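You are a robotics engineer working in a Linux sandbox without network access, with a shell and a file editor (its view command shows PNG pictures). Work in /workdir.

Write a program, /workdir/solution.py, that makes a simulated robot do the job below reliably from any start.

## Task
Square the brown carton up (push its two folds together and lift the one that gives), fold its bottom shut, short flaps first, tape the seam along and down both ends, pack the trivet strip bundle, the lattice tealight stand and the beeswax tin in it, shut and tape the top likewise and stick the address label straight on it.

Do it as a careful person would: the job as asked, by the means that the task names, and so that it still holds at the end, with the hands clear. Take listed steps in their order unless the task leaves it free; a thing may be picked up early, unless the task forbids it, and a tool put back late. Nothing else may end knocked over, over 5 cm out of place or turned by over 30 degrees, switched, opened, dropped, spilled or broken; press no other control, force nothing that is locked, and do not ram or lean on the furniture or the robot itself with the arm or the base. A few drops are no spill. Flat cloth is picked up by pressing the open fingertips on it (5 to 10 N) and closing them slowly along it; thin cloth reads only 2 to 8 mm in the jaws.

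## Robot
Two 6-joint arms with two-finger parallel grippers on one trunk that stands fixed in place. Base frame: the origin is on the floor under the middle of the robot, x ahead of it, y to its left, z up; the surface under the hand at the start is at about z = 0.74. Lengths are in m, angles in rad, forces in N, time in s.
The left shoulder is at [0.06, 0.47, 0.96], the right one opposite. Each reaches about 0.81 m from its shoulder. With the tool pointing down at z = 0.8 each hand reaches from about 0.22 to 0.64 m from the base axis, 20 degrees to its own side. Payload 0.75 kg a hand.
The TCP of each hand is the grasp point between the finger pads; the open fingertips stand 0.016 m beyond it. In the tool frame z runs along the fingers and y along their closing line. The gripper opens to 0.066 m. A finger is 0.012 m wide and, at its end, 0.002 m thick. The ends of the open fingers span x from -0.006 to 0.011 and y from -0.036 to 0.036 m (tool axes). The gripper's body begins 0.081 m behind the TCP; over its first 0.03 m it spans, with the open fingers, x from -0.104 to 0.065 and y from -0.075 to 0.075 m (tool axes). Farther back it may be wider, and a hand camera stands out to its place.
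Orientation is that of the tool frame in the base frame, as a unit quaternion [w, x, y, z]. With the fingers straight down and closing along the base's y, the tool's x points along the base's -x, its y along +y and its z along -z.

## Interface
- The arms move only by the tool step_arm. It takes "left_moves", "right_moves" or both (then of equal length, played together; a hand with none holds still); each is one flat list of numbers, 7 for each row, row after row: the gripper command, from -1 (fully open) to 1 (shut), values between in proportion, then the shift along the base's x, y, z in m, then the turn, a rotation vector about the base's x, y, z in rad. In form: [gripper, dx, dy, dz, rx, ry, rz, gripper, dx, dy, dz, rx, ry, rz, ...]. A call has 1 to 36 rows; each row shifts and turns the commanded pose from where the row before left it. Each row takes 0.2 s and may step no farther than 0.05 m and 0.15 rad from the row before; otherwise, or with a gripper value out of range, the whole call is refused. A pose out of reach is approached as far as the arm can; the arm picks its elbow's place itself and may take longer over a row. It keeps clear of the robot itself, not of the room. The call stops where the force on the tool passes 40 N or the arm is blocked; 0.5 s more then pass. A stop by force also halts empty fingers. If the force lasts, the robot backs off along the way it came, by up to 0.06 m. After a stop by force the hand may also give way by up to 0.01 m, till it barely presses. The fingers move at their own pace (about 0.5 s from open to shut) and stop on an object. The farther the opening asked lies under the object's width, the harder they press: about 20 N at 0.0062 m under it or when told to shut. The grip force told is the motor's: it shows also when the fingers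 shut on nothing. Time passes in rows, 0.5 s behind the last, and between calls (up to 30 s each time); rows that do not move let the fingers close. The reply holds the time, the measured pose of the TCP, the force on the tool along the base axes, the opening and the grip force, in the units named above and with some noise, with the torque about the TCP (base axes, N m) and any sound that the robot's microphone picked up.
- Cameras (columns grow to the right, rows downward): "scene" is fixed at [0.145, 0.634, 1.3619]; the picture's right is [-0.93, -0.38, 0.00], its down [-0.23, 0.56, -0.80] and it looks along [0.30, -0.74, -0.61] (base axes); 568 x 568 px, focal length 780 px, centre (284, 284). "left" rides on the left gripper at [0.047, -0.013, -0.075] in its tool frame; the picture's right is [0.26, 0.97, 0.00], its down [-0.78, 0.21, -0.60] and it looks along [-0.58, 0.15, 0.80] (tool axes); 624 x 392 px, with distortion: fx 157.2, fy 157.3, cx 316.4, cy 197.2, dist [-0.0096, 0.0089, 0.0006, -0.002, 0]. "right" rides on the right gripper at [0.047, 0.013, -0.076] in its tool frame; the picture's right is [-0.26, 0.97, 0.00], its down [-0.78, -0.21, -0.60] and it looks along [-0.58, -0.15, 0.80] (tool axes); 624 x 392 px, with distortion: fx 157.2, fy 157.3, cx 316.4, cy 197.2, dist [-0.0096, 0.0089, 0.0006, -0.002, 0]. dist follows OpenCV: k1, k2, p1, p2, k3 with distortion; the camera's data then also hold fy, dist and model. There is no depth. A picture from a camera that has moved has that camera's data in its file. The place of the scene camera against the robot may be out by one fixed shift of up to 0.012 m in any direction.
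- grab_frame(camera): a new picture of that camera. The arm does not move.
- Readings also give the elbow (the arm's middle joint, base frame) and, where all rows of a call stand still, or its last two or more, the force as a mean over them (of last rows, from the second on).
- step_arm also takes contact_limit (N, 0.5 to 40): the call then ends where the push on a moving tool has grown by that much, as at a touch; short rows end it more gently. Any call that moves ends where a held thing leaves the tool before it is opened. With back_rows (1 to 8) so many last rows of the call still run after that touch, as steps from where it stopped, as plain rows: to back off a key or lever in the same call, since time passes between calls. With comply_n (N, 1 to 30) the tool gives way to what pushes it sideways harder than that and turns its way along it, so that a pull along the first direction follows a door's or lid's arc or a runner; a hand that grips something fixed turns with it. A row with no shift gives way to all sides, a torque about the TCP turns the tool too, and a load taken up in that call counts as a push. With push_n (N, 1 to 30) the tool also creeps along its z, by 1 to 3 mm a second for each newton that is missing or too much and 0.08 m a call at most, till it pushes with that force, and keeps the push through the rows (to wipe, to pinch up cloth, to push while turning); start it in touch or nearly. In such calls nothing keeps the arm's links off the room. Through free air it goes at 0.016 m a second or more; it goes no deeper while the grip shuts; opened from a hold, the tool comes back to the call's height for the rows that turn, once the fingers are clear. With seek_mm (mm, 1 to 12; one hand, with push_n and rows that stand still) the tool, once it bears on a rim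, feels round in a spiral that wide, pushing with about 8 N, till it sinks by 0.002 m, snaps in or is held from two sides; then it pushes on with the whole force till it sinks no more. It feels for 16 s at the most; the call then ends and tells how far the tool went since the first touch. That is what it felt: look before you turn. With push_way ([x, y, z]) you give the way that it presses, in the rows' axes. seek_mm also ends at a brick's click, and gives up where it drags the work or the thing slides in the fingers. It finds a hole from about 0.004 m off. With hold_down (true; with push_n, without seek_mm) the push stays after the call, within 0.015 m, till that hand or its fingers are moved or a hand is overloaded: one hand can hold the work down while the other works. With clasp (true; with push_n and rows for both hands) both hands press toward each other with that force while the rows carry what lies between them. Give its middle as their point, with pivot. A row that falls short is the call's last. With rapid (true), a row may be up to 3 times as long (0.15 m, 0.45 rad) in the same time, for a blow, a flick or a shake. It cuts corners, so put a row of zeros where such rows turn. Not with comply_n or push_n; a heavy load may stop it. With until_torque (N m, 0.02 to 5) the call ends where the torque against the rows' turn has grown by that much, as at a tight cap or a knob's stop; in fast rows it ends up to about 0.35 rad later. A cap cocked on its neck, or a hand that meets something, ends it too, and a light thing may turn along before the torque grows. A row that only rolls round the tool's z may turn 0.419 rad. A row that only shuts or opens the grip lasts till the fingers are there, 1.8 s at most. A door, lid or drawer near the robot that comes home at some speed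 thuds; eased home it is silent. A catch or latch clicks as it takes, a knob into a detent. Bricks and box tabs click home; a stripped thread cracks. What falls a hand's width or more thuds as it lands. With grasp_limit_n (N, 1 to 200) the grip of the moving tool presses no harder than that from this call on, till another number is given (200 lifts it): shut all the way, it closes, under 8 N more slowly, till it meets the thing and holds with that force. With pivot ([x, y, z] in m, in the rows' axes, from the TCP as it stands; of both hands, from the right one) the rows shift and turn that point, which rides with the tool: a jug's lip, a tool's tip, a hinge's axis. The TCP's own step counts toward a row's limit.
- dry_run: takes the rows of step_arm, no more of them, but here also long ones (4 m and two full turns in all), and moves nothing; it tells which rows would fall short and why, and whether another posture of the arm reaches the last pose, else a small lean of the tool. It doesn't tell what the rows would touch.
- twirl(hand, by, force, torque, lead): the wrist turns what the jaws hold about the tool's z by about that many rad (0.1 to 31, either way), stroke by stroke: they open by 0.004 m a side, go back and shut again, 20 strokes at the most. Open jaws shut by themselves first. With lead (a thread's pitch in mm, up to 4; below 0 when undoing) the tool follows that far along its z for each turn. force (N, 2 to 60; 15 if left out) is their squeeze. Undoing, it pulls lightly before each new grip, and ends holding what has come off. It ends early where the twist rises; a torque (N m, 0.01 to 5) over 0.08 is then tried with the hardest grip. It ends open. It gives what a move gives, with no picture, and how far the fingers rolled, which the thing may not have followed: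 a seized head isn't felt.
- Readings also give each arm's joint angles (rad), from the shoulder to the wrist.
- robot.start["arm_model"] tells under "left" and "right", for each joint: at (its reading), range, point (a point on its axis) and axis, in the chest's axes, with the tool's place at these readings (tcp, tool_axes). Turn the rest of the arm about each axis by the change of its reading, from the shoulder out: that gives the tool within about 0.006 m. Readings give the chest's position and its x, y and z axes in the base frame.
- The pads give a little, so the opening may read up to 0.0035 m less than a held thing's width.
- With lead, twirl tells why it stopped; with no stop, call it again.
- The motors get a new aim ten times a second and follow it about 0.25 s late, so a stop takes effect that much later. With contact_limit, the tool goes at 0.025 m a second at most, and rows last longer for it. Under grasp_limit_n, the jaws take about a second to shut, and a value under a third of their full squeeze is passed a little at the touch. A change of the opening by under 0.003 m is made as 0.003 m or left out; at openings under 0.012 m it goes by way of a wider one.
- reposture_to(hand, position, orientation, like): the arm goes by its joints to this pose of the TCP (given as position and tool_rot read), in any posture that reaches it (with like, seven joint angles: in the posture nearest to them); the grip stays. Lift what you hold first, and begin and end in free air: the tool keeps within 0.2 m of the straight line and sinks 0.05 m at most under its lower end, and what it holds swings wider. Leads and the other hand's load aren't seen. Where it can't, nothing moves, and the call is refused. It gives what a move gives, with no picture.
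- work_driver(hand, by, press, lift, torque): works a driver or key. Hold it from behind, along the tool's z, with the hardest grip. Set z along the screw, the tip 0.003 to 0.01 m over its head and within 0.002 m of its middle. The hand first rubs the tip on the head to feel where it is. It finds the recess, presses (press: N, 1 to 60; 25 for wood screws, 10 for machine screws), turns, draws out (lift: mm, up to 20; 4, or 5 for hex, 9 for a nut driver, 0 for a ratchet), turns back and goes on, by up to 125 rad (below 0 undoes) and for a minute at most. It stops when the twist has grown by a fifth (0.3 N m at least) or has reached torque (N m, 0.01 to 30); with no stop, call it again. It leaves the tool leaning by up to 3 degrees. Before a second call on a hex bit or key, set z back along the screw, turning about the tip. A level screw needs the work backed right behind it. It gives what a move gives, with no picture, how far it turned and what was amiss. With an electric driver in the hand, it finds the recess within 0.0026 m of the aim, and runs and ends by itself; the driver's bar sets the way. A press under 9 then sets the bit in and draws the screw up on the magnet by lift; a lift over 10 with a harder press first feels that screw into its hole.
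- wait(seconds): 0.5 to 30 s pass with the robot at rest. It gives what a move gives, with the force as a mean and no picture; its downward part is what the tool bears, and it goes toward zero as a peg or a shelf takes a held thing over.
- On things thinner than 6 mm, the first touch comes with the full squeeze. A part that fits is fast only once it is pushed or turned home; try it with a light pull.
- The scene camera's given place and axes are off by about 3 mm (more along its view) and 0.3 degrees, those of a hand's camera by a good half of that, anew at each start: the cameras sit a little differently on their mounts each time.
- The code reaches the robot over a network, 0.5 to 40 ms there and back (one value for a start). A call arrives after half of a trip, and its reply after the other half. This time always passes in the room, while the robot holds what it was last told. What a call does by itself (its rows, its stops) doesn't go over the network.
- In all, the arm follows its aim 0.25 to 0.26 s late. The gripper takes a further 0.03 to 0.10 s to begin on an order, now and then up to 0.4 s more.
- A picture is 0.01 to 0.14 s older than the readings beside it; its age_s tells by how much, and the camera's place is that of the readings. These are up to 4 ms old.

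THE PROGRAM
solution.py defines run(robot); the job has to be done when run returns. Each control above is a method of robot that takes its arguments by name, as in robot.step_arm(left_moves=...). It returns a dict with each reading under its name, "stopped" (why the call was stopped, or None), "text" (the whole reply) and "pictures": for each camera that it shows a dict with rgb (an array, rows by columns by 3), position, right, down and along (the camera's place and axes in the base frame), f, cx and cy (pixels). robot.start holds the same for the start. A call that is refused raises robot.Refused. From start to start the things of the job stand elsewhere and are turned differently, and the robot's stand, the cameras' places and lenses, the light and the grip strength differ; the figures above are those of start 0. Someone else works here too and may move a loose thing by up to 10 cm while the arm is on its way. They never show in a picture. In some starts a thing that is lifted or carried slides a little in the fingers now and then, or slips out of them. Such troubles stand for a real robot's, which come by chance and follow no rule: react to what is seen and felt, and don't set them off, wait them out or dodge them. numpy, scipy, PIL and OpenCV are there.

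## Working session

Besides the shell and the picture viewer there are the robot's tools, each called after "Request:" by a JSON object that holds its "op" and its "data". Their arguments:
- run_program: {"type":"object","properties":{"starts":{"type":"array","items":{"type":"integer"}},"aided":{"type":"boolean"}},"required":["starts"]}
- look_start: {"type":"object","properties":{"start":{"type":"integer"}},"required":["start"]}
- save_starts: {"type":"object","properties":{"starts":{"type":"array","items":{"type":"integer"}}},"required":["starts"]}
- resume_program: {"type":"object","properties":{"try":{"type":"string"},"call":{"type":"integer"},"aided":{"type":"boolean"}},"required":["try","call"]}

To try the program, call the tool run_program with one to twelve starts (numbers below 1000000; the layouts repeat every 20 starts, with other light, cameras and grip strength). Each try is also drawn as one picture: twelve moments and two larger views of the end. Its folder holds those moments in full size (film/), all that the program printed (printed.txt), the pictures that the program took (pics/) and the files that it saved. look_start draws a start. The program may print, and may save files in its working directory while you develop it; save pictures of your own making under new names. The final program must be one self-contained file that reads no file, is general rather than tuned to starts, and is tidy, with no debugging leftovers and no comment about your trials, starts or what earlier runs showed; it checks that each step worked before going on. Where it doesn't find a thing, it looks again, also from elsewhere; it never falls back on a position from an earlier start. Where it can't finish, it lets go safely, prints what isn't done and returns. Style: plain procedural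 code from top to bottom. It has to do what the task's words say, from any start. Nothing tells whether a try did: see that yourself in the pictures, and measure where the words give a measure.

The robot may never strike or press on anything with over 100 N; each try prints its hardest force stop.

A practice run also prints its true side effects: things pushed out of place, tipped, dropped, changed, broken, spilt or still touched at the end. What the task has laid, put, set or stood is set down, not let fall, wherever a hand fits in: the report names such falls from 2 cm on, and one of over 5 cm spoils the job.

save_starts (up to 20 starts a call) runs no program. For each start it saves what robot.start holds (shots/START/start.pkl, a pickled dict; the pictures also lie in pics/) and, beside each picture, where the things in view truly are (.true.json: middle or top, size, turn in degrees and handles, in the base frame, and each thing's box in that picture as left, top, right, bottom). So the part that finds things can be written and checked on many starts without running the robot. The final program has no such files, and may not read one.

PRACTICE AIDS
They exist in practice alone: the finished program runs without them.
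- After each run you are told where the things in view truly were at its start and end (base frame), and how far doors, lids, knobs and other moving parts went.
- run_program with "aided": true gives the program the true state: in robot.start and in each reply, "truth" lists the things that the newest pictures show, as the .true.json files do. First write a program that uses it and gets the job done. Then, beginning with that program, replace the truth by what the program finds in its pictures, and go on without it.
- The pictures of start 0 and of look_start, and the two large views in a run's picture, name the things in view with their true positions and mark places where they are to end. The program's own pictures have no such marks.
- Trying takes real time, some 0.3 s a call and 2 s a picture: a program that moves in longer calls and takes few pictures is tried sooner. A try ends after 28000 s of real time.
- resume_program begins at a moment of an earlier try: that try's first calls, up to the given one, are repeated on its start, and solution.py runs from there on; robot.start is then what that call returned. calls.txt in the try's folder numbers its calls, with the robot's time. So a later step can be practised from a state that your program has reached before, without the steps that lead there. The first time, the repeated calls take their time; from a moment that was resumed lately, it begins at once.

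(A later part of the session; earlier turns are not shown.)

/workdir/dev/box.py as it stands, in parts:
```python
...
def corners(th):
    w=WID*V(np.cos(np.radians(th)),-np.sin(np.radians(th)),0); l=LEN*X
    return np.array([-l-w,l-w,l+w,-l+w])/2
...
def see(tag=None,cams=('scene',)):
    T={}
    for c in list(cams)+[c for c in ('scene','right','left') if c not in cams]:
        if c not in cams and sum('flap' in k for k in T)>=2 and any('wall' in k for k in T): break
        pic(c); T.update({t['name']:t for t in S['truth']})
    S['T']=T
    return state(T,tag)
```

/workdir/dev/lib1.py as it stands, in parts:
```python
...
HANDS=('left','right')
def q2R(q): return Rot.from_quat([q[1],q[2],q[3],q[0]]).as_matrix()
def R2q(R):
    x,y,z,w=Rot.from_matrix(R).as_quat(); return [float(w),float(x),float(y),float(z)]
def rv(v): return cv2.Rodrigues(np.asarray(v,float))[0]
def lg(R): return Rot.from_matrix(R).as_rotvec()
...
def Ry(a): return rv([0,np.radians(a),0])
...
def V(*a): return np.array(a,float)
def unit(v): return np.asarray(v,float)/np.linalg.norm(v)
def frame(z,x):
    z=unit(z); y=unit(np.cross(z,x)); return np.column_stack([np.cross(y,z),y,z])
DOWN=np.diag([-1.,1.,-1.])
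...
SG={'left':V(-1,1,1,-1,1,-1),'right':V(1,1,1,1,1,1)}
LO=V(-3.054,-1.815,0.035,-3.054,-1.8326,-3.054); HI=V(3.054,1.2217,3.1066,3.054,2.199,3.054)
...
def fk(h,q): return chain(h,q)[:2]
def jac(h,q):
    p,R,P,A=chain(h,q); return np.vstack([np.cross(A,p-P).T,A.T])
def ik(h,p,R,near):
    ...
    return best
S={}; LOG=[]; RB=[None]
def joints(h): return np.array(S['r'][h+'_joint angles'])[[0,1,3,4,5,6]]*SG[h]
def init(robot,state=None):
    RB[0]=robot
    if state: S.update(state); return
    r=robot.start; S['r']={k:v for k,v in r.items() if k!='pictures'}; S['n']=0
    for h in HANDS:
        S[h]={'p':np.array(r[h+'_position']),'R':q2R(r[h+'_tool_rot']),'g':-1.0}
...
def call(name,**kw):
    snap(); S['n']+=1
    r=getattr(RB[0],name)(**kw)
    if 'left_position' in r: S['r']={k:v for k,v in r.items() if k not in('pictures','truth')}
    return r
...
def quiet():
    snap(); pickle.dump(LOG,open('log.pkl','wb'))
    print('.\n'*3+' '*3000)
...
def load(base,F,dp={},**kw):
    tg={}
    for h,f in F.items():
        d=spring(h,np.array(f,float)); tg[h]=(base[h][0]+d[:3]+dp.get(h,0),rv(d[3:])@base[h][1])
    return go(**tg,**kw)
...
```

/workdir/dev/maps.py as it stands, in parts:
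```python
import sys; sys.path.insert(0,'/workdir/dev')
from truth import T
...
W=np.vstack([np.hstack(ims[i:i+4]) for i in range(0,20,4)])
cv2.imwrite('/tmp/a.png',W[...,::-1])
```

```bash
cd /workdir
cat > solution.py <<'E'
import sys; sys.path.insert(0,'/workdir/dev')
from st import *
def run(robot):
    init(robot); rng=np.random.default_rng(0); D=[]
    print(robot.start['left_position'],robot.start['right_position'])
    first=True
    for pl,Rl,pr,Rr in ((V(.36,.05,.88),Rx(-38)@DOWN,V(.36,-.36,.88),Rx(38)@DOWN),(V(.3,.2,1.0),DOWN,V(.33,-.25,1.05),DOWN),(V(.33,.0,.9),Rz(-90)@Ry(-60)@DOWN,V(.33,-.25,.9),Rz(90)@Ry(-60)@DOWN)):
        if first:
            a={h:(S[h]['p'].copy(),S[h]['R'].copy()) for h in HANDS}
            rep('left',pl,Rl); rep('right',pr,Rr); first=False; sh()
        else: go(left=(pl,Rl),right=(pr,Rr))
        for i in range(36):
            s=(0.002,0.006,0.02)[i//12]
            r=go(left=(pl+rng.uniform(-s,s,3),rv(rng.uniform(-s,s,3)*3)@Rl),right=(pr+rng.uniform(-s,s,3),rv(rng.uniform(-s,s,3)*3)@Rr),step=0.01 if i%2 else 0.04)
    quiet()
E
```

```text
(no output)
```

Request:
{"op": "run_program", "data": {"starts": [2]}}

```text
start 2: the program ran to its end; ended at 103 s after 112 calls; force stops 0; side effects: none; picture: runs/021_start2/film.png
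truly, at the start (base frame, m): brown carton middle [0.371, -0.112, 0.742], turned -94.0 degrees; trivet strip bundle middle [0.488, 0.189, 0.749], turned 120.0 degrees; brown carton inside top [0.326, -0.11, 0.813], turned -94.0 degrees; lattice tealight stand middle [0.52, 0.034, 0.76], turned -112.0 degrees; beeswax tin middle [0.327, 0.083, 0.75], turned 36.0 degrees; address label middle [0.62, 0.187, 0.815], turned -103.0 degrees; brown carton left bottom flap middle [0.291, -0.072, 0.748], turned to 0.0 degrees (shut 90.0, open 0.0); brown carton front bottom flap middle [0.285, -0.107, 0.742], turned to 0.0 degrees (shut 90.0, open 0.0); brown carton left wall middle [0.373, -0.077, 0.748], turned to 2.0 degrees (shut 90.0, open 0.0); brown carton back bottom flap middle [0.276, -0.247, 0.751], turned to 0.0 degrees (shut 90.0, open 0.0); brown carton back wall middle [0.362, -0.252, 0.751], turned to 178.0 degrees (shut 90.0, open 0.0); brown carton left top flap middle [0.455, -0.082, 0.748], turned to 0.0 degrees (shut 90.0, open 0.0); brown carton front top flap middle [0.457, -0.118, 0.742], turned to 0.0 degrees (shut 90.0, open 0.0); label feeder middle [0.645, 0.181, 0.777], turned -103.0 degrees; brown carton back top flap middle [0.448, -0.257, 0.751], turned to 0.0 degrees (shut 90.0, open 0.0); leaflet middle [0.694, -0.167, 0.873], turned -91.0 degrees
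truly, at the end (base frame, m): brown carton middle [0.371, -0.112, 0.742], turned -94.0 degrees; trivet strip bundle middle [0.488, 0.189, 0.749], turned 120.0 degrees; brown carton inside top [0.326, -0.11, 0.813], turned -94.0 degrees; lattice tealight stand middle [0.52, 0.034, 0.76], turned -112.0 degrees; beeswax tin middle [0.327, 0.083, 0.75], turned 36.0 degrees; address label middle [0.62, 0.187, 0.815], turned -103.0 degrees; brown carton back wall middle [0.362, -0.252, 0.751], turned to 178.0 degrees (shut 90.0, open 0.0); brown carton left bottom flap middle [0.291, -0.072, 0.748], turned to 0.0 degrees (shut 90.0, open 0.0); brown carton left wall middle [0.373, -0.077, 0.748], turned to 2.0 degrees (shut 90.0, open 0.0); brown carton back bottom flap middle [0.276, -0.247, 0.751], turned to 0.0 degrees (shut 90.0, open 0.0); brown carton front bottom flap middle [0.285, -0.107, 0.742], turned to 0.0 degrees (shut 90.0, open 0.0); brown carton back top flap middle [0.448, -0.257, 0.751], turned to 0.0 degrees (shut 90.0, open 0.0); brown carton left top flap middle [0.455, -0.082, 0.748], turned to 0.0 degrees (shut 90.0, open 0.0); brown carton front top flap middle [0.457, -0.118, 0.742], turned to 0.0 degrees (shut 90.0, open 0.0); red tape gun middle [0.45, -0.525, 0.769], turned 24.0 degrees; leaflet middle [0.694, -0.167, 0.873], turned -91.0 degrees
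truly, parts that move: brown carton left bottom flap turns from 90 (shut) to 0 (open) degrees: 0 at the start, 0 to 0 on the way, 0 at the end; brown carton front bottom flap turns from 90 (shut) to 0 (open) degrees: 0 at the start, 0 to 0 on the way, 0 at the end; brown carton left wall turns from 90 (shut) to 0 (open) degrees: 2 at the start, 2 to 2 on the way, 2 at the end; brown carton back bottom flap turns from 90 (shut) to 0 (open) degrees: 0 at the start, 0 to 0 on the way, 0 at the end; brown carton back wall turns from 90 (shut) to 0 (open) degrees: 178 at the start, 178 to 178 on the way, 178 at the end; brown carton left top flap turns from 90 (shut) to 0 (open) degrees: 0 at the start, 0 to 0 on the way, 0 at the end; brown carton front top flap turns from 90 (shut) to 0 (open) degrees: 0 at the start, 0 to 0 on the way, 0 at the end; brown carton back top flap turns from 90 (shut) to 0 (open) degrees: 0 at the start, 0 to 0 on the way, 0 at the end
```

```bash
cd /workdir; dev/p 150; cat > dev/fric.py <<'E'
import sys,glob; sys.path.insert(0,'/workdir/dev')
from lib1 import *
import matplotlib; matplotlib.use('Agg'); import matplotlib.pyplot as plt
L=pickle.load(open(glob.glob(f'/workdir/runs/{int(sys.argv[1]):03d}*')[0]+'/log.pkl','rb'))
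fig,ax=plt.subplots(2,6,figsize=(17,6))
for k,h in enumerate(HANDS):
    qm=np.array([np.array(r[h+'_joint angles'])[[0,1,3,4,5,6]]*SG[h] for r,c in L]); qc=np.array([ik(h,c[h]['p'],c[h]['R'],q) for (r,c),q in zip(L,qm)])
    e=(qc-qm)[1:]; d=np.diff(qm,axis=0)
    for j in range(6): ax[k,j].scatter(np.clip(d[:,j],-.06,.06),e[:,j],c=np.arange(len(d))//37,s=12,cmap='brg'); ax[k,j].grid()
plt.tight_layout(); plt.savefig('/tmp/a.png',dpi=90)
E
python3 dev/fric.py 21
```

```text
/workdir/runs/021_start2
[0.3899, 0.149, 0.9467] [0.3236, -0.1419, 1.0193]
   rep left [-0.8  0.4  1.8 -0.8  0.6 -0.2] [-0.8  0.4  1.8 -0.8  0.6 -0.2] None 1.7
   rep right [-0.   0.1  2.3  0.8  1.  -0.6] [-0.   0.1  2.3  0.8  1.  -0.6] None 3.5
    l [0.361 0.053 0.876] e [ 1.  3. -4.] [ 1.  0. -0.] F [ 1. -1.  3.] gap 0.066 q [-0.8  0.4  1.8 -0.8  0.6 -0.2]
    r [ 0.358 -0.359  0.874] e [-2.  1. -6.] [-0.  1.  0.] F [ 6.  1. -3.] gap 0.066 q [-0.   0.1  2.3  0.8  1.  -0.6]Traceback (most recent call last):
  File "/workdir/dev/fric.py", line 3, in <module>
    import matplotlib; matplotlib.use('Agg'); import matplotlib.pyplot as plt
    ^^^^^^^^^^^^^^^^^
ModuleNotFoundError: No module named 'matplotlib'
```

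```bash
cd /workdir; cat > dev/plot.py <<'E'
import numpy as np, cv2
COL=[(255,0,0),(0,150,0),(0,0,255),(0,160,160),(160,0,160),(120,120,0)]
def scat(x,y,c=None,w=280,h=260,title=''):
    im=np.full((h,w,3),255,'u1'); x=np.array(x);y=np.array(y); x0,x1,y0,y1=min(x.min(),0),max(x.max(),0),min(y.min(),0),max(y.max(),0)
    P=lambda a,b:(int(10+(a-x0)/(x1-x0+1e-12)*(w-20)),int(h-20-(b-y0)/(y1-y0+1e-12)*(h-40)))
    cv2.line(im,P(x0,0),P(x1,0),(180,)*3); cv2.line(im,P(0,y0),P(0,y1),(180,)*3)
    for i in range(len(x)): cv2.circle(im,P(x[i],y[i]),2,COL[0 if c is None else int(c[i])%6],-1)
    cv2.putText(im,'%s y %.4g..%.4g'%(title,y0,y1),(3,12),0,0.42,(0,0,0)); cv2.putText(im,'x %.3g..%.3g'%(x0,x1),(3,h-4),0,0.42,(0,0,0)); cv2.rectangle(im,(0,0),(w-1,h-1),(0,0,0))
    return im
def grid(ims,n,f='/tmp/a.png'):
    ims=ims+[ims[0]*0]*(-len(ims)%n); cv2.imwrite(f,np.vstack([np.hstack(ims[i:i+n]) for i in range(0,len(ims),n)]))
E
cat > dev/fric.py <<'E'
import sys,glob; sys.path.insert(0,'/workdir/dev')
from lib1 import *
from plot import *
L=pickle.load(open(glob.glob(f'/workdir/runs/{int(sys.argv[1]):03d}*')[0]+'/log.pkl','rb')); ims=[]
for k,h in enumerate(HANDS):
    qm=np.array([np.array(r[h+'_joint angles'])[[0,1,3,4,5,6]]*SG[h] for r,c in L]); qc=np.array([ik(h,c[h]['p'],c[h]['R'],q) for (r,c),q in zip(L,qm)])
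    e=(qc-qm)[1:]; d=np.diff(qm,axis=0)
    for j in range(6): ims.append(scat(np.clip(d[:,j],-.05,.05),e[:,j].round(4),np.arange(1,len(d)+1)//37,title=h[0]+str(j+1)))
grid(ims,6)
E
python3 dev/fric.py 21
```

```text
(no output)
```

View /tmp/a.png

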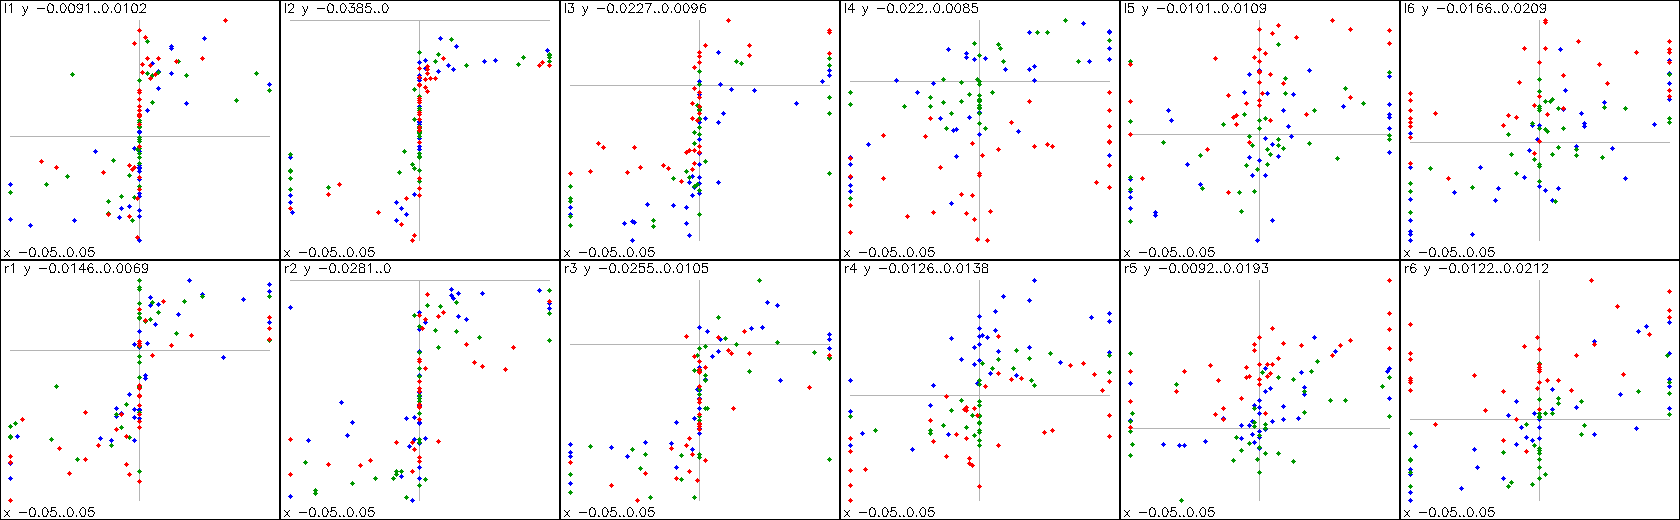

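```bash
cd /workdir
python3 - <<'E'
s=open('/workdir/dev/lib1.py').read()
head=s[:s.index('S={}; LOG=[]')]
open('/workdir/dev/lib2.py','w').write(head+'''X,Y,Z=np.eye(3); O=np.zeros(3)
KP=V(80,160,160,50,80,20); FR=V(.006,.0095,.008,.004,.003,.005)
S={}; LOG=[]; RB=[None]
def joints(h): return np.array(S['r'][h+'_joint angles'])[[0,1,3,4,5,6]]*SG[h]
def meas(h):
    r=S['r']; return np.array(r[h+'_position']),q2R(r[h+'_tool_rot'])
def mq(h):
    q=joints(h); p,R=meas(h); pf,Rf=fk(h,q); J=jac(h,q)[:3]
    return q+J.T@np.linalg.solve(J@J.T+1e-3*np.eye(3),p-pf)
def init(robot,state=None):
    RB[0]=robot
    if state: S.update(state); return
    r=robot.start; S['r']={k:v for k,v in r.items() if k not in('pictures','truth')}; S['n']=0
    for h in HANDS:
        p,R=meas(h); S[h]={'p':p,'R':R,'g':-1.0,'F':O,'q':joints(h),'cmd':(p,R),'s':np.zeros(6),'bias':V(0,-.016,-.008,0,0,0)}
def snap():
    with open('states.pkl','ab') as f: pickle.dump(S,f)
def restore(robot,run,n):
    import glob
    with open(glob.glob(f'/workdir/runs/{run:03d}_*')[0]+'/states.pkl','rb') as f:
        while True:
            try: s=pickle.load(f)
            except EOFError: break
            if s['n']==n: got=s
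    init(robot,got)
def call(name,**kw):
    snap(); S['n']+=1
    r=getattr(RB[0],name)(**kw)
    if 'left_position' in r: S['r']={k:v for k,v in r.items() if k not in('pictures','truth')}
    return r
def mark(name): print('MARK',name,'call',S['n'],'t',S['r']['time_s'])
def quiet():
    snap(); pickle.dump(LOG,open('log.pkl','wb')); print('.\\n'*3+' '*3000)
def pic(cam='scene'):
    r=call('grab_frame',camera=cam); S['truth']=r.get('truth'); return r['pictures'][cam]
def tip(p,R): return np.array(p)-0.016*R[:,2]
def blend(a,b,t): return a[0]+t*(b[0]-a[0]),rv(t*lg(b[1]@a[1].T))@a[1]
def send(seq,**kw):
    """seq: hand -> list of (p,R,g) commanded poses"""
    rows={h:[] for h in seq}; last={h:S[h]['cmd'] for h in seq}
    for i in range(len(next(iter(seq.values())))):
        n=int(max(max(np.linalg.norm(v[i][0]-last[h][0])/0.049,np.linalg.norm(lg(v[i][1]@last[h][1].T))/0.148) for h,v in seq.items()))+1
        for h,v in seq.items():
            rows[h]+=[(*blend(last[h],v[i],(k+1)/n),v[i][2]) for k in range(n)]; last[h]=v[i]
    for i in range(0,len(next(iter(rows.values()))),36):
        args={}
        for h,v in rows.items():
            w=[S[h]['cmd']]+v[i:i+36]; S[h]['cmd']=w[-1][:2]
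            args[h+'_moves']=[float(x) for a,b in zip(w,w[1:]) for x in (b[2],*(b[0]-a[0]),*lg(b[1]@a[1].T))]
        r=call('step_arm',**args,**kw)
        for l in r['text'].split('\\n'):
            if 'out of reach' in l: print('   SHORT',S['n'],l[:12],l[55:200])
        if r['stopped']:
            print('   STOP',S['n'],r['stopped'][:90],'|',r['text'][-60:])
            for h in seq:
                p,R=meas(h); S[h].update(p=p,R=R,q=joints(h),cmd=(p,R),F=O,s=np.zeros(6))
            break
    return r
def play(paths,free=True,**kw):
    """paths: hand -> list of (p,R,g,F) wanted poses"""
    n=max(len(v) for v in paths.values()); seq={}; q0={h:mq(h) for h in paths}
    for h,v in paths.items():
        a=S[h]; seq[h]=[]
        for p,R,g,F in list(v)+[v[-1]]*(n-len(v)):
            q=ik(h,p,R,a['q'])
            if q is None: raise ValueError(f'{h} out of reach {p} {R[:,2]}')
            if q[4]*a['q'][4]<0 or (q<LO).any() or (q>HI).any(): print('   LIMIT',h,p.round(3),q.round(2))
            a['s']=np.clip(a['s']+(q-a['q'])/0.002,-1,1); a.update(p=p,R=R,g=g,F=F,q=q)
            a['qc']=q+a['bias']+FR*a['s']+jac(h,q)[:3].T@F/KP
            seq[h].append((*fk(h,a['qc']),g))
    r=send(seq,**kw)
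    for h in paths:
        a=S[h]; q=mq(h); LOG.append((h,a['q'],q,q0[h],a['s'],a['bias'],a['F'],free))
        if free and not r['stopped'] and not a['F'].any():
            a['bias']=a['bias']+0.5*np.clip(a['q']-q,-.02,.02)*(np.abs(q-q0[h])>0.004)
    return r
def go(left=None,right=None,step=0.04,turn=0.13,still=0,**kw):
    d={}; n=1
    for h,t in zip(HANDS,(left,right)):
        if t is None: continue
        a=S[h]; t=list(t)+[None]*4
        d[h]=(a['p'] if t[0] is None else np.array(t[0],float),a['R'] if t[1] is None else t[1],a['g'] if t[2] is None else t[2],O if t[3] is None else np.array(t[3],float))
        n=max(n,int(np.ceil(np.linalg.norm(d[h][0]-a['p'])/step)),int(np.ceil(np.linalg.norm(lg(d[h][1]@a['R'].T))/turn)),int(np.ceil(np.linalg.norm(d[h][3]-a['F'])/5)))
    ts=[min(i/n,1) for i in range(1,n+1+still)]
    return play({h:[(*blend((S[h]['p'],S[h]['R']),e,t),e[2],S[h]['F']+t*(e[3]-S[h]['F'])) for t in ts] for h,e in d.items()},**kw)
def settle(*hs,tol=0.001,n=3,mask=(1,1,1)):
    for i in range(n):
        seq={}
        for h in hs:
            a=S[h]; e=(a['p']-meas(h)[0])*mask
            if np.abs(e).max()<tol: continue
            J=jac(h,a['q'])[:3,:3]; d=np.r_[J.T@np.linalg.solve(J@J.T+1e-3*np.eye(3),e),0,0,0]; on=np.abs(d)>0.001
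            s=np.where(on,np.sign(d),a['s']); a['qc']=a['qc']+on*d+0.85*FR*(s-a['s']); a['bias']=a['bias']+on*d-0.15*FR*(s-a['s']); a['s']=s
            seq[h]=[(*fk(h,a['qc']),a['g'])]
        if not seq: break
        send(seq)
def rep(h,p,R,like=None):
    a=S[h]; q=ik(h,np.array(p),R,a['q'] if like is None else np.array(like,float)); w=q*SG[h]
    r=call('reposture_to',hand=h,position=[float(x) for x in p],orientation=R2q(R),like=[float(x) for x in (*w[:2],0,*w[2:])])
    a.update(p=np.array(p,float),R=R,cmd=(np.array(p,float),R),s=np.sign(q-a['q']),q=q,qc=q,F=O); return r
def sh(*hs,tag=''):
    for h in hs or HANDS:
        r=S['r']; p,R=meas(h)
        print('  ',tag,h[0],p.round(3),'e',((p-S[h]['p'])*1000).round(0),np.degrees(lg(R@S[h]['R'].T)).round(0),'F',np.round(r[h+'_force']),'gap',r[h+'_finger_gap'],'q',joints(h).round(1))
def lookat(h,target,campos,up):
    d=unit(np.array(target)-campos); R=frame(d,up)@Ry(8); return np.array(campos)-R@V(0.047,-0.013 if h=='left' else 0.013,-0.075),R
def gun(T):
    g=T.get('red tape gun')
    if not g: return print('   no gun')
    p,R=meas('right'); print('   gun',g['centre'],g['yaw'],g['tilt'],'h',g['handles'][0],'in tool: h',(R.T@(np.array(g['handles'][0])-p)).round(3),'c',(R.T@(np.array(g['centre'])-p)).round(3))
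''')
E
sed -i 's/from lib1 import/from lib2 import/' dev/box.py
cat > dev/st.py <<'E'
from box import *
def begin():
    rep('left',V(0.3,0.15,1.0),DOWN); rep('right',V(0.33,-0.35,1.0),DOWN)
def square():
    p,R,th,_=see('flat'); c=corners(th)@R.T+p; A,C=c[0]*[1,1,0],c[2]*[1,1,0]; u=unit(C-A); v=np.cross(Z,u)
    def tool(t): return rv(np.radians(t)*v)@frame(-Z,-v)
    RL,RR=tool(-38),tool(38)
    go(left=(tip(A-0.02*u+0.82*Z,RL),RL,1),right=(tip(C+0.025*u+0.82*Z,RR),RR,1)); sh()
    go(left=(tip(A-0.01*u+0.752*Z,RL),),right=(tip(C+0.015*u+0.752*Z,RR),),step=0.02); sh()
    go(left=(tip(A-0.01*u+0.732*Z,RL),),right=(tip(C+0.015*u+0.732*Z,RR),),step=0.005,free=False); sh()
    zl,zr=meas('left')[0][2],meas('right')[0][2]
    pl=S['left']['p'].copy(); pl[2]=zl; pr=S['right']['p'].copy(); pr[2]=zr+0.0065
    go(left=(pl+0.002*Z,),right=(pr,)); sh()
    pl=pl+0.006*u; pr=pr-0.014*u
    go(left=(pl,),right=(pr,),step=0.005); sh(); settle('left','right',tol=0.0007,mask=(.3,.3,1)); sh(); print(zl,zr,meas('left')[0][2]-zl,meas('right')[0][2]-zr)
    pr=pr-0.008*u
    go(left=(pl,None,None,2*u),right=(pr,None,None,-2*u),step=0.003); print(meas('left')[0][2]-zl,meas('right')[0][2]-zr)
    go(left=(pl,None,None,10*u),right=(pr,None,None,-10*u)); print(meas('left')[0][2]-zl,meas('right')[0][2]-zr)
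    for F in (12,17,22):
        go(left=(pl,None,None,F*u),right=(pr+0.012*Z,None,None,-F*u),step=0.004,still=2); sh(tag=F)
        th=see('lift')[2]
        if th>4: break
    mark('cracked')
    pl,_=meas('left'); pr,_=meas('right'); a0=np.radians(th)
    def arc(a): a=np.radians(a); return pr+0.14*((np.cos(a)-np.cos(a0))*u+(np.sin(a)-np.sin(a0))*Z)
    for a,F in ((12,10),(20,7),(35,5),(50,4),(65,3),(80,3)):
        if a<=th: continue
        w=unit(arc(a)-pl)
        go(left=(pl,RL,None,F*w-4*Z),right=(arc(a),RR,None,-F*w),step=0.008); sh()
        see(a)
    mark('eighty')
    go(right=(arc(88),RR,None,-1*u-3*Z),step=0.008); see(88)
    go(left=(pl-0.03*u+0.03*Z,)); go(left=(pl-0.12*u+0.2*Z,)); see('away')
    for a in (100,115,125,135):
        go(right=(arc(a),RR,None,-1*u-3*Z),step=0.008); sh('right'); see(a)
    for a in (120,105,90,75):
        go(right=(arc(a)+0.015*Z,),step=0.012,free=False)
    go(right=(S['right']['p']+0.05*u+0.05*Z,),step=0.02); see('rel')
    mark('square')
E
cat > solution.py <<'E'
import sys; sys.path.insert(0,'/workdir/dev')
from st import *
def run(robot):
    init(robot); begin()
    square()
    quiet()
E
```

```text
(no output)
```

Request:
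{"op": "run_program", "data": {"starts": [2], "aided": true}}

```text
start 2: the program ran to its end; ended at 38 s after 44 calls; force stops 0; side effects: none; picture: runs/022_start2/film.png
truly, at the start (base frame, m): brown carton middle [0.371, -0.112, 0.742], turned -94.0 degrees; trivet strip bundle middle [0.488, 0.189, 0.749], turned 120.0 degrees; brown carton inside top [0.326, -0.11, 0.813], turned -94.0 degrees; lattice tealight stand middle [0.52, 0.034, 0.76], turned -112.0 degrees; beeswax tin middle [0.327, 0.083, 0.75], turned 36.0 degrees; address label middle [0.62, 0.187, 0.815], turned -103.0 degrees; brown carton left bottom flap middle [0.291, -0.072, 0.748], turned to 0.0 degrees (shut 90.0, open 0.0); brown carton front bottom flap middle [0.285, -0.107, 0.742], turned to 0.0 degrees (shut 90.0, open 0.0); brown carton left wall middle [0.373, -0.077, 0.748], turned to 2.0 degrees (shut 90.0, open 0.0); brown carton back bottom flap middle [0.276, -0.247, 0.751], turned to 0.0 degrees (shut 90.0, open 0.0); brown carton back wall middle [0.362, -0.252, 0.751], turned to 178.0 degrees (shut 90.0, open 0.0); brown carton left top flap middle [0.455, -0.082, 0.748], turned to 0.0 degrees (shut 90.0, open 0.0); brown carton front top flap middle [0.457, -0.118, 0.742], turned to 0.0 degrees (shut 90.0, open 0.0); label feeder middle [0.645, 0.181, 0.777], turned -103.0 degrees; brown carton back top flap middle [0.448, -0.257, 0.751], turned to 0.0 degrees (shut 90.0, open 0.0); leaflet middle [0.694, -0.167, 0.873], turned -91.0 degrees
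truly, at the end (base frame, m): brown carton middle [0.371, -0.101, 0.742], turned -96.0 degrees; trivet strip bundle middle [0.488, 0.189, 0.749], turned 120.0 degrees; brown carton inside top [0.327, -0.096, 0.813], turned -96.0 degrees; lattice tealight stand middle [0.522, 0.038, 0.76], turned -114.0 degrees; beeswax tin middle [0.327, 0.083, 0.75], turned 36.0 degrees; address label middle [0.62, 0.187, 0.815], turned -103.0 degrees; brown carton right wall middle [0.358, -0.221, 0.812], turned to 79.1 degrees (shut 90.0, open 0.0); brown carton right top flap middle [0.44, -0.23, 0.812], turned to 0.0 degrees (shut 90.0, open 0.0); brown carton right bottom flap middle [0.276, -0.212, 0.812], turned to 0.0 degrees (shut 90.0, open 0.0); brown carton back wall middle [0.369, -0.127, 0.883], turned to 100.9 degrees (shut 90.0, open 0.0); brown carton left wall middle [0.382, -0.008, 0.813], turned to 79.1 degrees (shut 90.0, open 0.0); brown carton back top flap middle [0.454, -0.137, 0.883], turned to 0.0 degrees (shut 90.0, open 0.0); brown carton left bottom flap middle [0.3, 0.001, 0.813], turned to 0.0 degrees (shut 90.0, open 0.0); brown carton left top flap middle [0.463, -0.018, 0.813], turned to 1.3 degrees (shut 90.0, open 0.0); brown carton back bottom flap middle [0.283, -0.118, 0.883], turned to 0.0 degrees (shut 90.0, open 0.0); red tape gun middle [0.45, -0.525, 0.769], turned 24.0 degrees
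truly, parts that move: brown carton left bottom flap turns from 90 (shut) to 0 (open) degrees: 0 at the start, 0 to 0 on the way, 0 at the end; brown carton front bottom flap turns from 90 (shut) to 0 (open) degrees: 0 at the start, 0 to 0 on the way, 0 at the end; brown carton left wall turns from 90 (shut) to 0 (open) degrees: 2 at the start, 2 to 135 on the way, 79.1 at the end; brown carton back bottom flap turns from 90 (shut) to 0 (open) degrees: 0 at the start, 0 to 0 on the way, 0 at the end; brown carton back wall turns from 90 (shut) to 0 (open) degrees: 178 at the start, 45 to 178 on the way, 100.9 at the end; brown carton left top flap turns from 90 (shut) to 0 (open) degrees: 0 at the start, 0 to 2.2 on the way, 1.3 at the end; brown carton front top flap turns from 90 (shut) to 0 (open) degrees: 0 at the start, 0 to 0.1 on the way, 0.1 at the end; brown carton back top flap turns from 90 (shut) to 0 (open) degrees: 0 at the start, 0 to 0 on the way, 0 at the end
```

```bash
cd /workdir; dev/p 130
```

```text
/workdir/runs/022_start2
flat n=3 t=2 [ 0.367 -0.182  0.746] yaw -93 Z [ 1.   -0.06  0.  ] th 2  
    l [0.377 0.026 0.831] e [-2.  3. -2.] [ 1. -0. -0.] F [-5.  5.  2.] gap 0.0 q [-0.8  0.6  1.6 -0.9  0.6 -0.1]
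    r [ 0.354 -0.394  0.835] e [-0. -2.  2.] [-1. -0.  0.] F [1. 1. 2.] gap 0.0 q [-0.2  0.2  2.3  0.9  0.9 -0.8]
    l [0.38  0.012 0.763] e [ 2. -1. -1.] [ 0. -0.  0.] F [-5.  5.  4.] gap 0.0 q [-0.8  0.8  1.6 -1.   0.6  0.1]
    r [ 0.355 -0.382  0.764] e [ 1. -0. -1.] [-0. -0. -0.] F [-4. -2.  4.] gap 0.0 q [-0.1  0.5  2.3  1.1  0.8 -1.1]
    l [0.378 0.009 0.749] e [ 0. -3.  4.] [-1.  0. -0.] F [-5.  8.  8.] gap 0.0 q [-0.8  0.8  1.6 -1.1  0.5  0.2]
    r [ 0.356 -0.382  0.75 ] e [ 2. -0.  5.] [ 1. -1.  0.] F [-11.  -5.  25.] gap 0.0 q [-0.1  0.5  2.3  1.2  0.7 -1.1]
    l [0.376 0.012 0.749] e [-2. -1. -2.] [-0.  0. -0.] F [ 6. -5. -5.] gap 0.0 q [-0.8  0.8  1.6 -1.1  0.5  0.2]
    r [ 0.354 -0.381  0.756] e [-0.  0. -0.] [ 0. -0. -0.] F [ 3. -1. -6.] gap 0.0 q [-0.1  0.5  2.3  1.1  0.7 -1.1]
    l [0.378 0.007 0.75 ] e [-0.  0.  1.] [ 0.  0. -0.] F [-4.  5.  3.] gap 0.0 q [-0.8  0.8  1.5 -1.   0.6  0.1]
    r [ 0.354 -0.367  0.756] e [-2.  0.  0.] [-0.  0.  0.] F [-0. -1. -3.] gap 0.0 q [-0.1  0.5  2.3  1.2  0.7 -1.1]
    l [0.378 0.006 0.749] e [-0. -0.  0.] [ 0.  0. -0.] F [-5.  6.  4.] gap 0.0 q [-0.8  0.8  1.5 -1.   0.5  0.1]
    r [ 0.354 -0.367  0.757] e [-2.  0.  0.] [ 0.  0. -0.] F [-1. -1. -3.] gap 0.0 q [-0.1  0.5  2.3  1.2  0.7 -1.1]
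0.7488 0.75 0.00029999999999996696 0.00660000000000005
0.00029999999999996696 0.006000000000000005
0.00019999999999997797 0.00649999999999995
   12 l [0.379 0.005 0.75 ] e [ 1. -2.  1.] [-0.  0. -0.] F [-2. 17.  2.] gap 0.0 q [-0.8  0.8  1.5 -1.   0.6  0.1]
   12 r [ 0.358 -0.362  0.768] e [ 2. -2. -1.] [-0. -0. -0.] F [  3. -14.  -6.] gap 0.0 q [-0.   0.4  2.3  1.2  0.7 -1. ]
lift n=13 t=13 [ 0.368 -0.18   0.752] yaw -94 Z [ 1.   -0.07  0.  ] th 7  
MARK cracked call 13 t 13.3
    l [0.379 0.004 0.749] e [-0. -1. -1.] [ 0.  0. -0.] F [-5. 18.  8.] gap 0.0 q [-0.8  0.8  1.5 -1.   0.6  0.1]
    r [ 0.359 -0.361  0.781] e [ 1. -2. -0.] [0. 0. 0.] F [ -1. -10.  -4.] gap 0.0 q [-0.   0.4  2.3  1.1  0.8 -0.9]
12 n=15 t=14 [ 0.368 -0.18   0.758] yaw -94 Z [ 1.   -0.07  0.  ] th 12  
    l [0.379 0.004 0.749] e [-0. -1. -1.] [ 0.  1. -0.] F [-2. 12.  7.] gap 0.0 q [-0.8  0.8  1.5 -1.   0.6  0.1]
    r [ 0.362 -0.36   0.8  ] e [ 4. -5. -0.] [-0. -0. -1.] F [  4. -11.  -5.] gap 0.0 q [-0.   0.3  2.3  1.1  0.8 -0.9]
20 n=17 t=16 [ 0.37  -0.179  0.768] yaw -93 Z [ 1.   -0.06  0.  ] th 12  
    l [0.379 0.004 0.749] e [-0. -1. -1.] [ 0.  0. -0.] F [-4. 11.  6.] gap 0.0 q [-0.8  0.8  1.5 -1.   0.6  0.1]
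    r [ 0.362 -0.34   0.832] e [ 3. -2.  0.] [ 0. -0. -0.] F [-2. -8. -3.] gap 0.0 q [ 0.   0.2  2.3  1.   0.8 -0.7]
35 n=19 t=17 [ 0.369 -0.168  0.784] yaw -94 Z [ 1.   -0.06 -0.  ] th 36  
    l [0.379 0.004 0.749] e [ 0. -1. -1.] [ 0.  1. -0.] F [-4. 10.  7.] gap 0.0 q [-0.8  0.8  1.5 -1.   0.6  0.1]
    r [ 0.362 -0.314  0.86 ] e [ 1. -1.  1.] [ 0. -0. -0.] F [-0. -6. -2.] gap 0.0 q [ 0.1  0.2  2.3  1.   0.8 -0.6]
50 n=21 t=19 [ 0.369 -0.156  0.799] yaw -94 Z [ 1.   -0.07  0.  ] th 51  
    l [0.379 0.004 0.749] e [ 0. -1. -1.] [ 0.  0. -0.] F [-2.  8.  8.] gap 0.0 q [-0.8  0.8  1.5 -1.   0.6  0.1]
    r [ 0.364 -0.282  0.88 ] e [ 1. -0.  1.] [ 0. -0. -0.] F [-1. -5. -2.] gap 0.0 q [ 0.2  0.1  2.3  0.9  0.8 -0.4]
65 n=23 t=20 [ 0.37  -0.14   0.809] yaw -94 Z [ 1.   -0.07 -0.  ] th 67  
    l [0.379 0.004 0.749] e [ 0. -1. -1.] [ 0.  0. -0.] F [-3. 10.  8.] gap 0.0 q [-0.8  0.8  1.5 -1.   0.6  0.1]
    r [ 0.362 -0.247  0.89 ] e [-3.  0.  1.] [ 0. -0.  0.] F [-6. -5.  2.] gap 0.0 q [ 0.3  0.1  2.2  0.9  0.8 -0.3]
80 n=25 t=22 [ 0.369 -0.122  0.814] yaw -95 Z [ 1.   -0.09 -0.  ] th 82  
MARK eighty call 25 t 21.8
88 n=27 t=23 [ 0.37  -0.114  0.815] yaw -95 Z [ 1.   -0.09 -0.  ] th 89  
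away n=30 t=25 [ 0.37  -0.113  0.814] yaw -95 Z [ 1.   -0.09  0.  ] th 90  
    r [ 0.367 -0.198  0.89 ] e [-1.  1. -0.] [0. 0. 0.] F [-4. -5.  5.] gap 0.0 q [ 0.5  0.2  2.1  0.9  0.7 -0.2]
100 n=32 t=27 [ 0.371 -0.098  0.812] yaw -95 Z [ 1.   -0.09 -0.  ] th 102  
    r [ 0.368 -0.163  0.878] e [-2.  1. -1.] [0. 0. 0.] F [-4. -4.  5.] gap 0.0 q [ 0.5  0.2  2.1  1.   0.7 -0.1]
115 n=34 t=28 [ 0.373 -0.081  0.806] yaw -95 Z [ 1.   -0.09 -0.  ] th 117  
    r [ 0.369 -0.141  0.865] e [-2.  2. -1.] [0. 1. 0.] F [-5. -2.  5.] gap 0.0 q [ 0.6  0.3  2.   1.   0.6 -0.1]
125 n=36 t=30 [ 0.374 -0.07   0.799] yaw -95 Z [ 1.   -0.09  0.  ] th 127  
    r [ 0.373 -0.125  0.852] e [ 1. -1.  2.] [ 0. -0. -0.] F [-4. -7. 10.] gap 0.0 q [ 0.6  0.4  2.   1.   0.6 -0.1]
135 n=38 t=31 [ 0.375 -0.061  0.793] yaw -96 Z [ 0.99 -0.11  0.  ] th 135 lt=2 
rel n=44 t=38 [ 0.37  -0.114  0.813] yaw -96 Z [ 0.99 -0.11  0.  ] th 79  
MARK square call 44 t 37.6
```

```bash
cd /workdir && ls dev runs
```

```text
dev:
__pycache__
box.py
fric.py
kin.py
lib0.py
lib1.py
lib2.py
maps.py
mont.py
p
plot.py
st.py
top.py
truth.py

runs:
002_start0
003_start9
004_start9
005_start9
006_start9
007_start8
008_start8
009_start8
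010_start8
011_start8
012_start0
013_start0
014_start0
015_start0
016_start0
017_start0
018_start0
019_start2
020_start2
021_start2
022_start2
```

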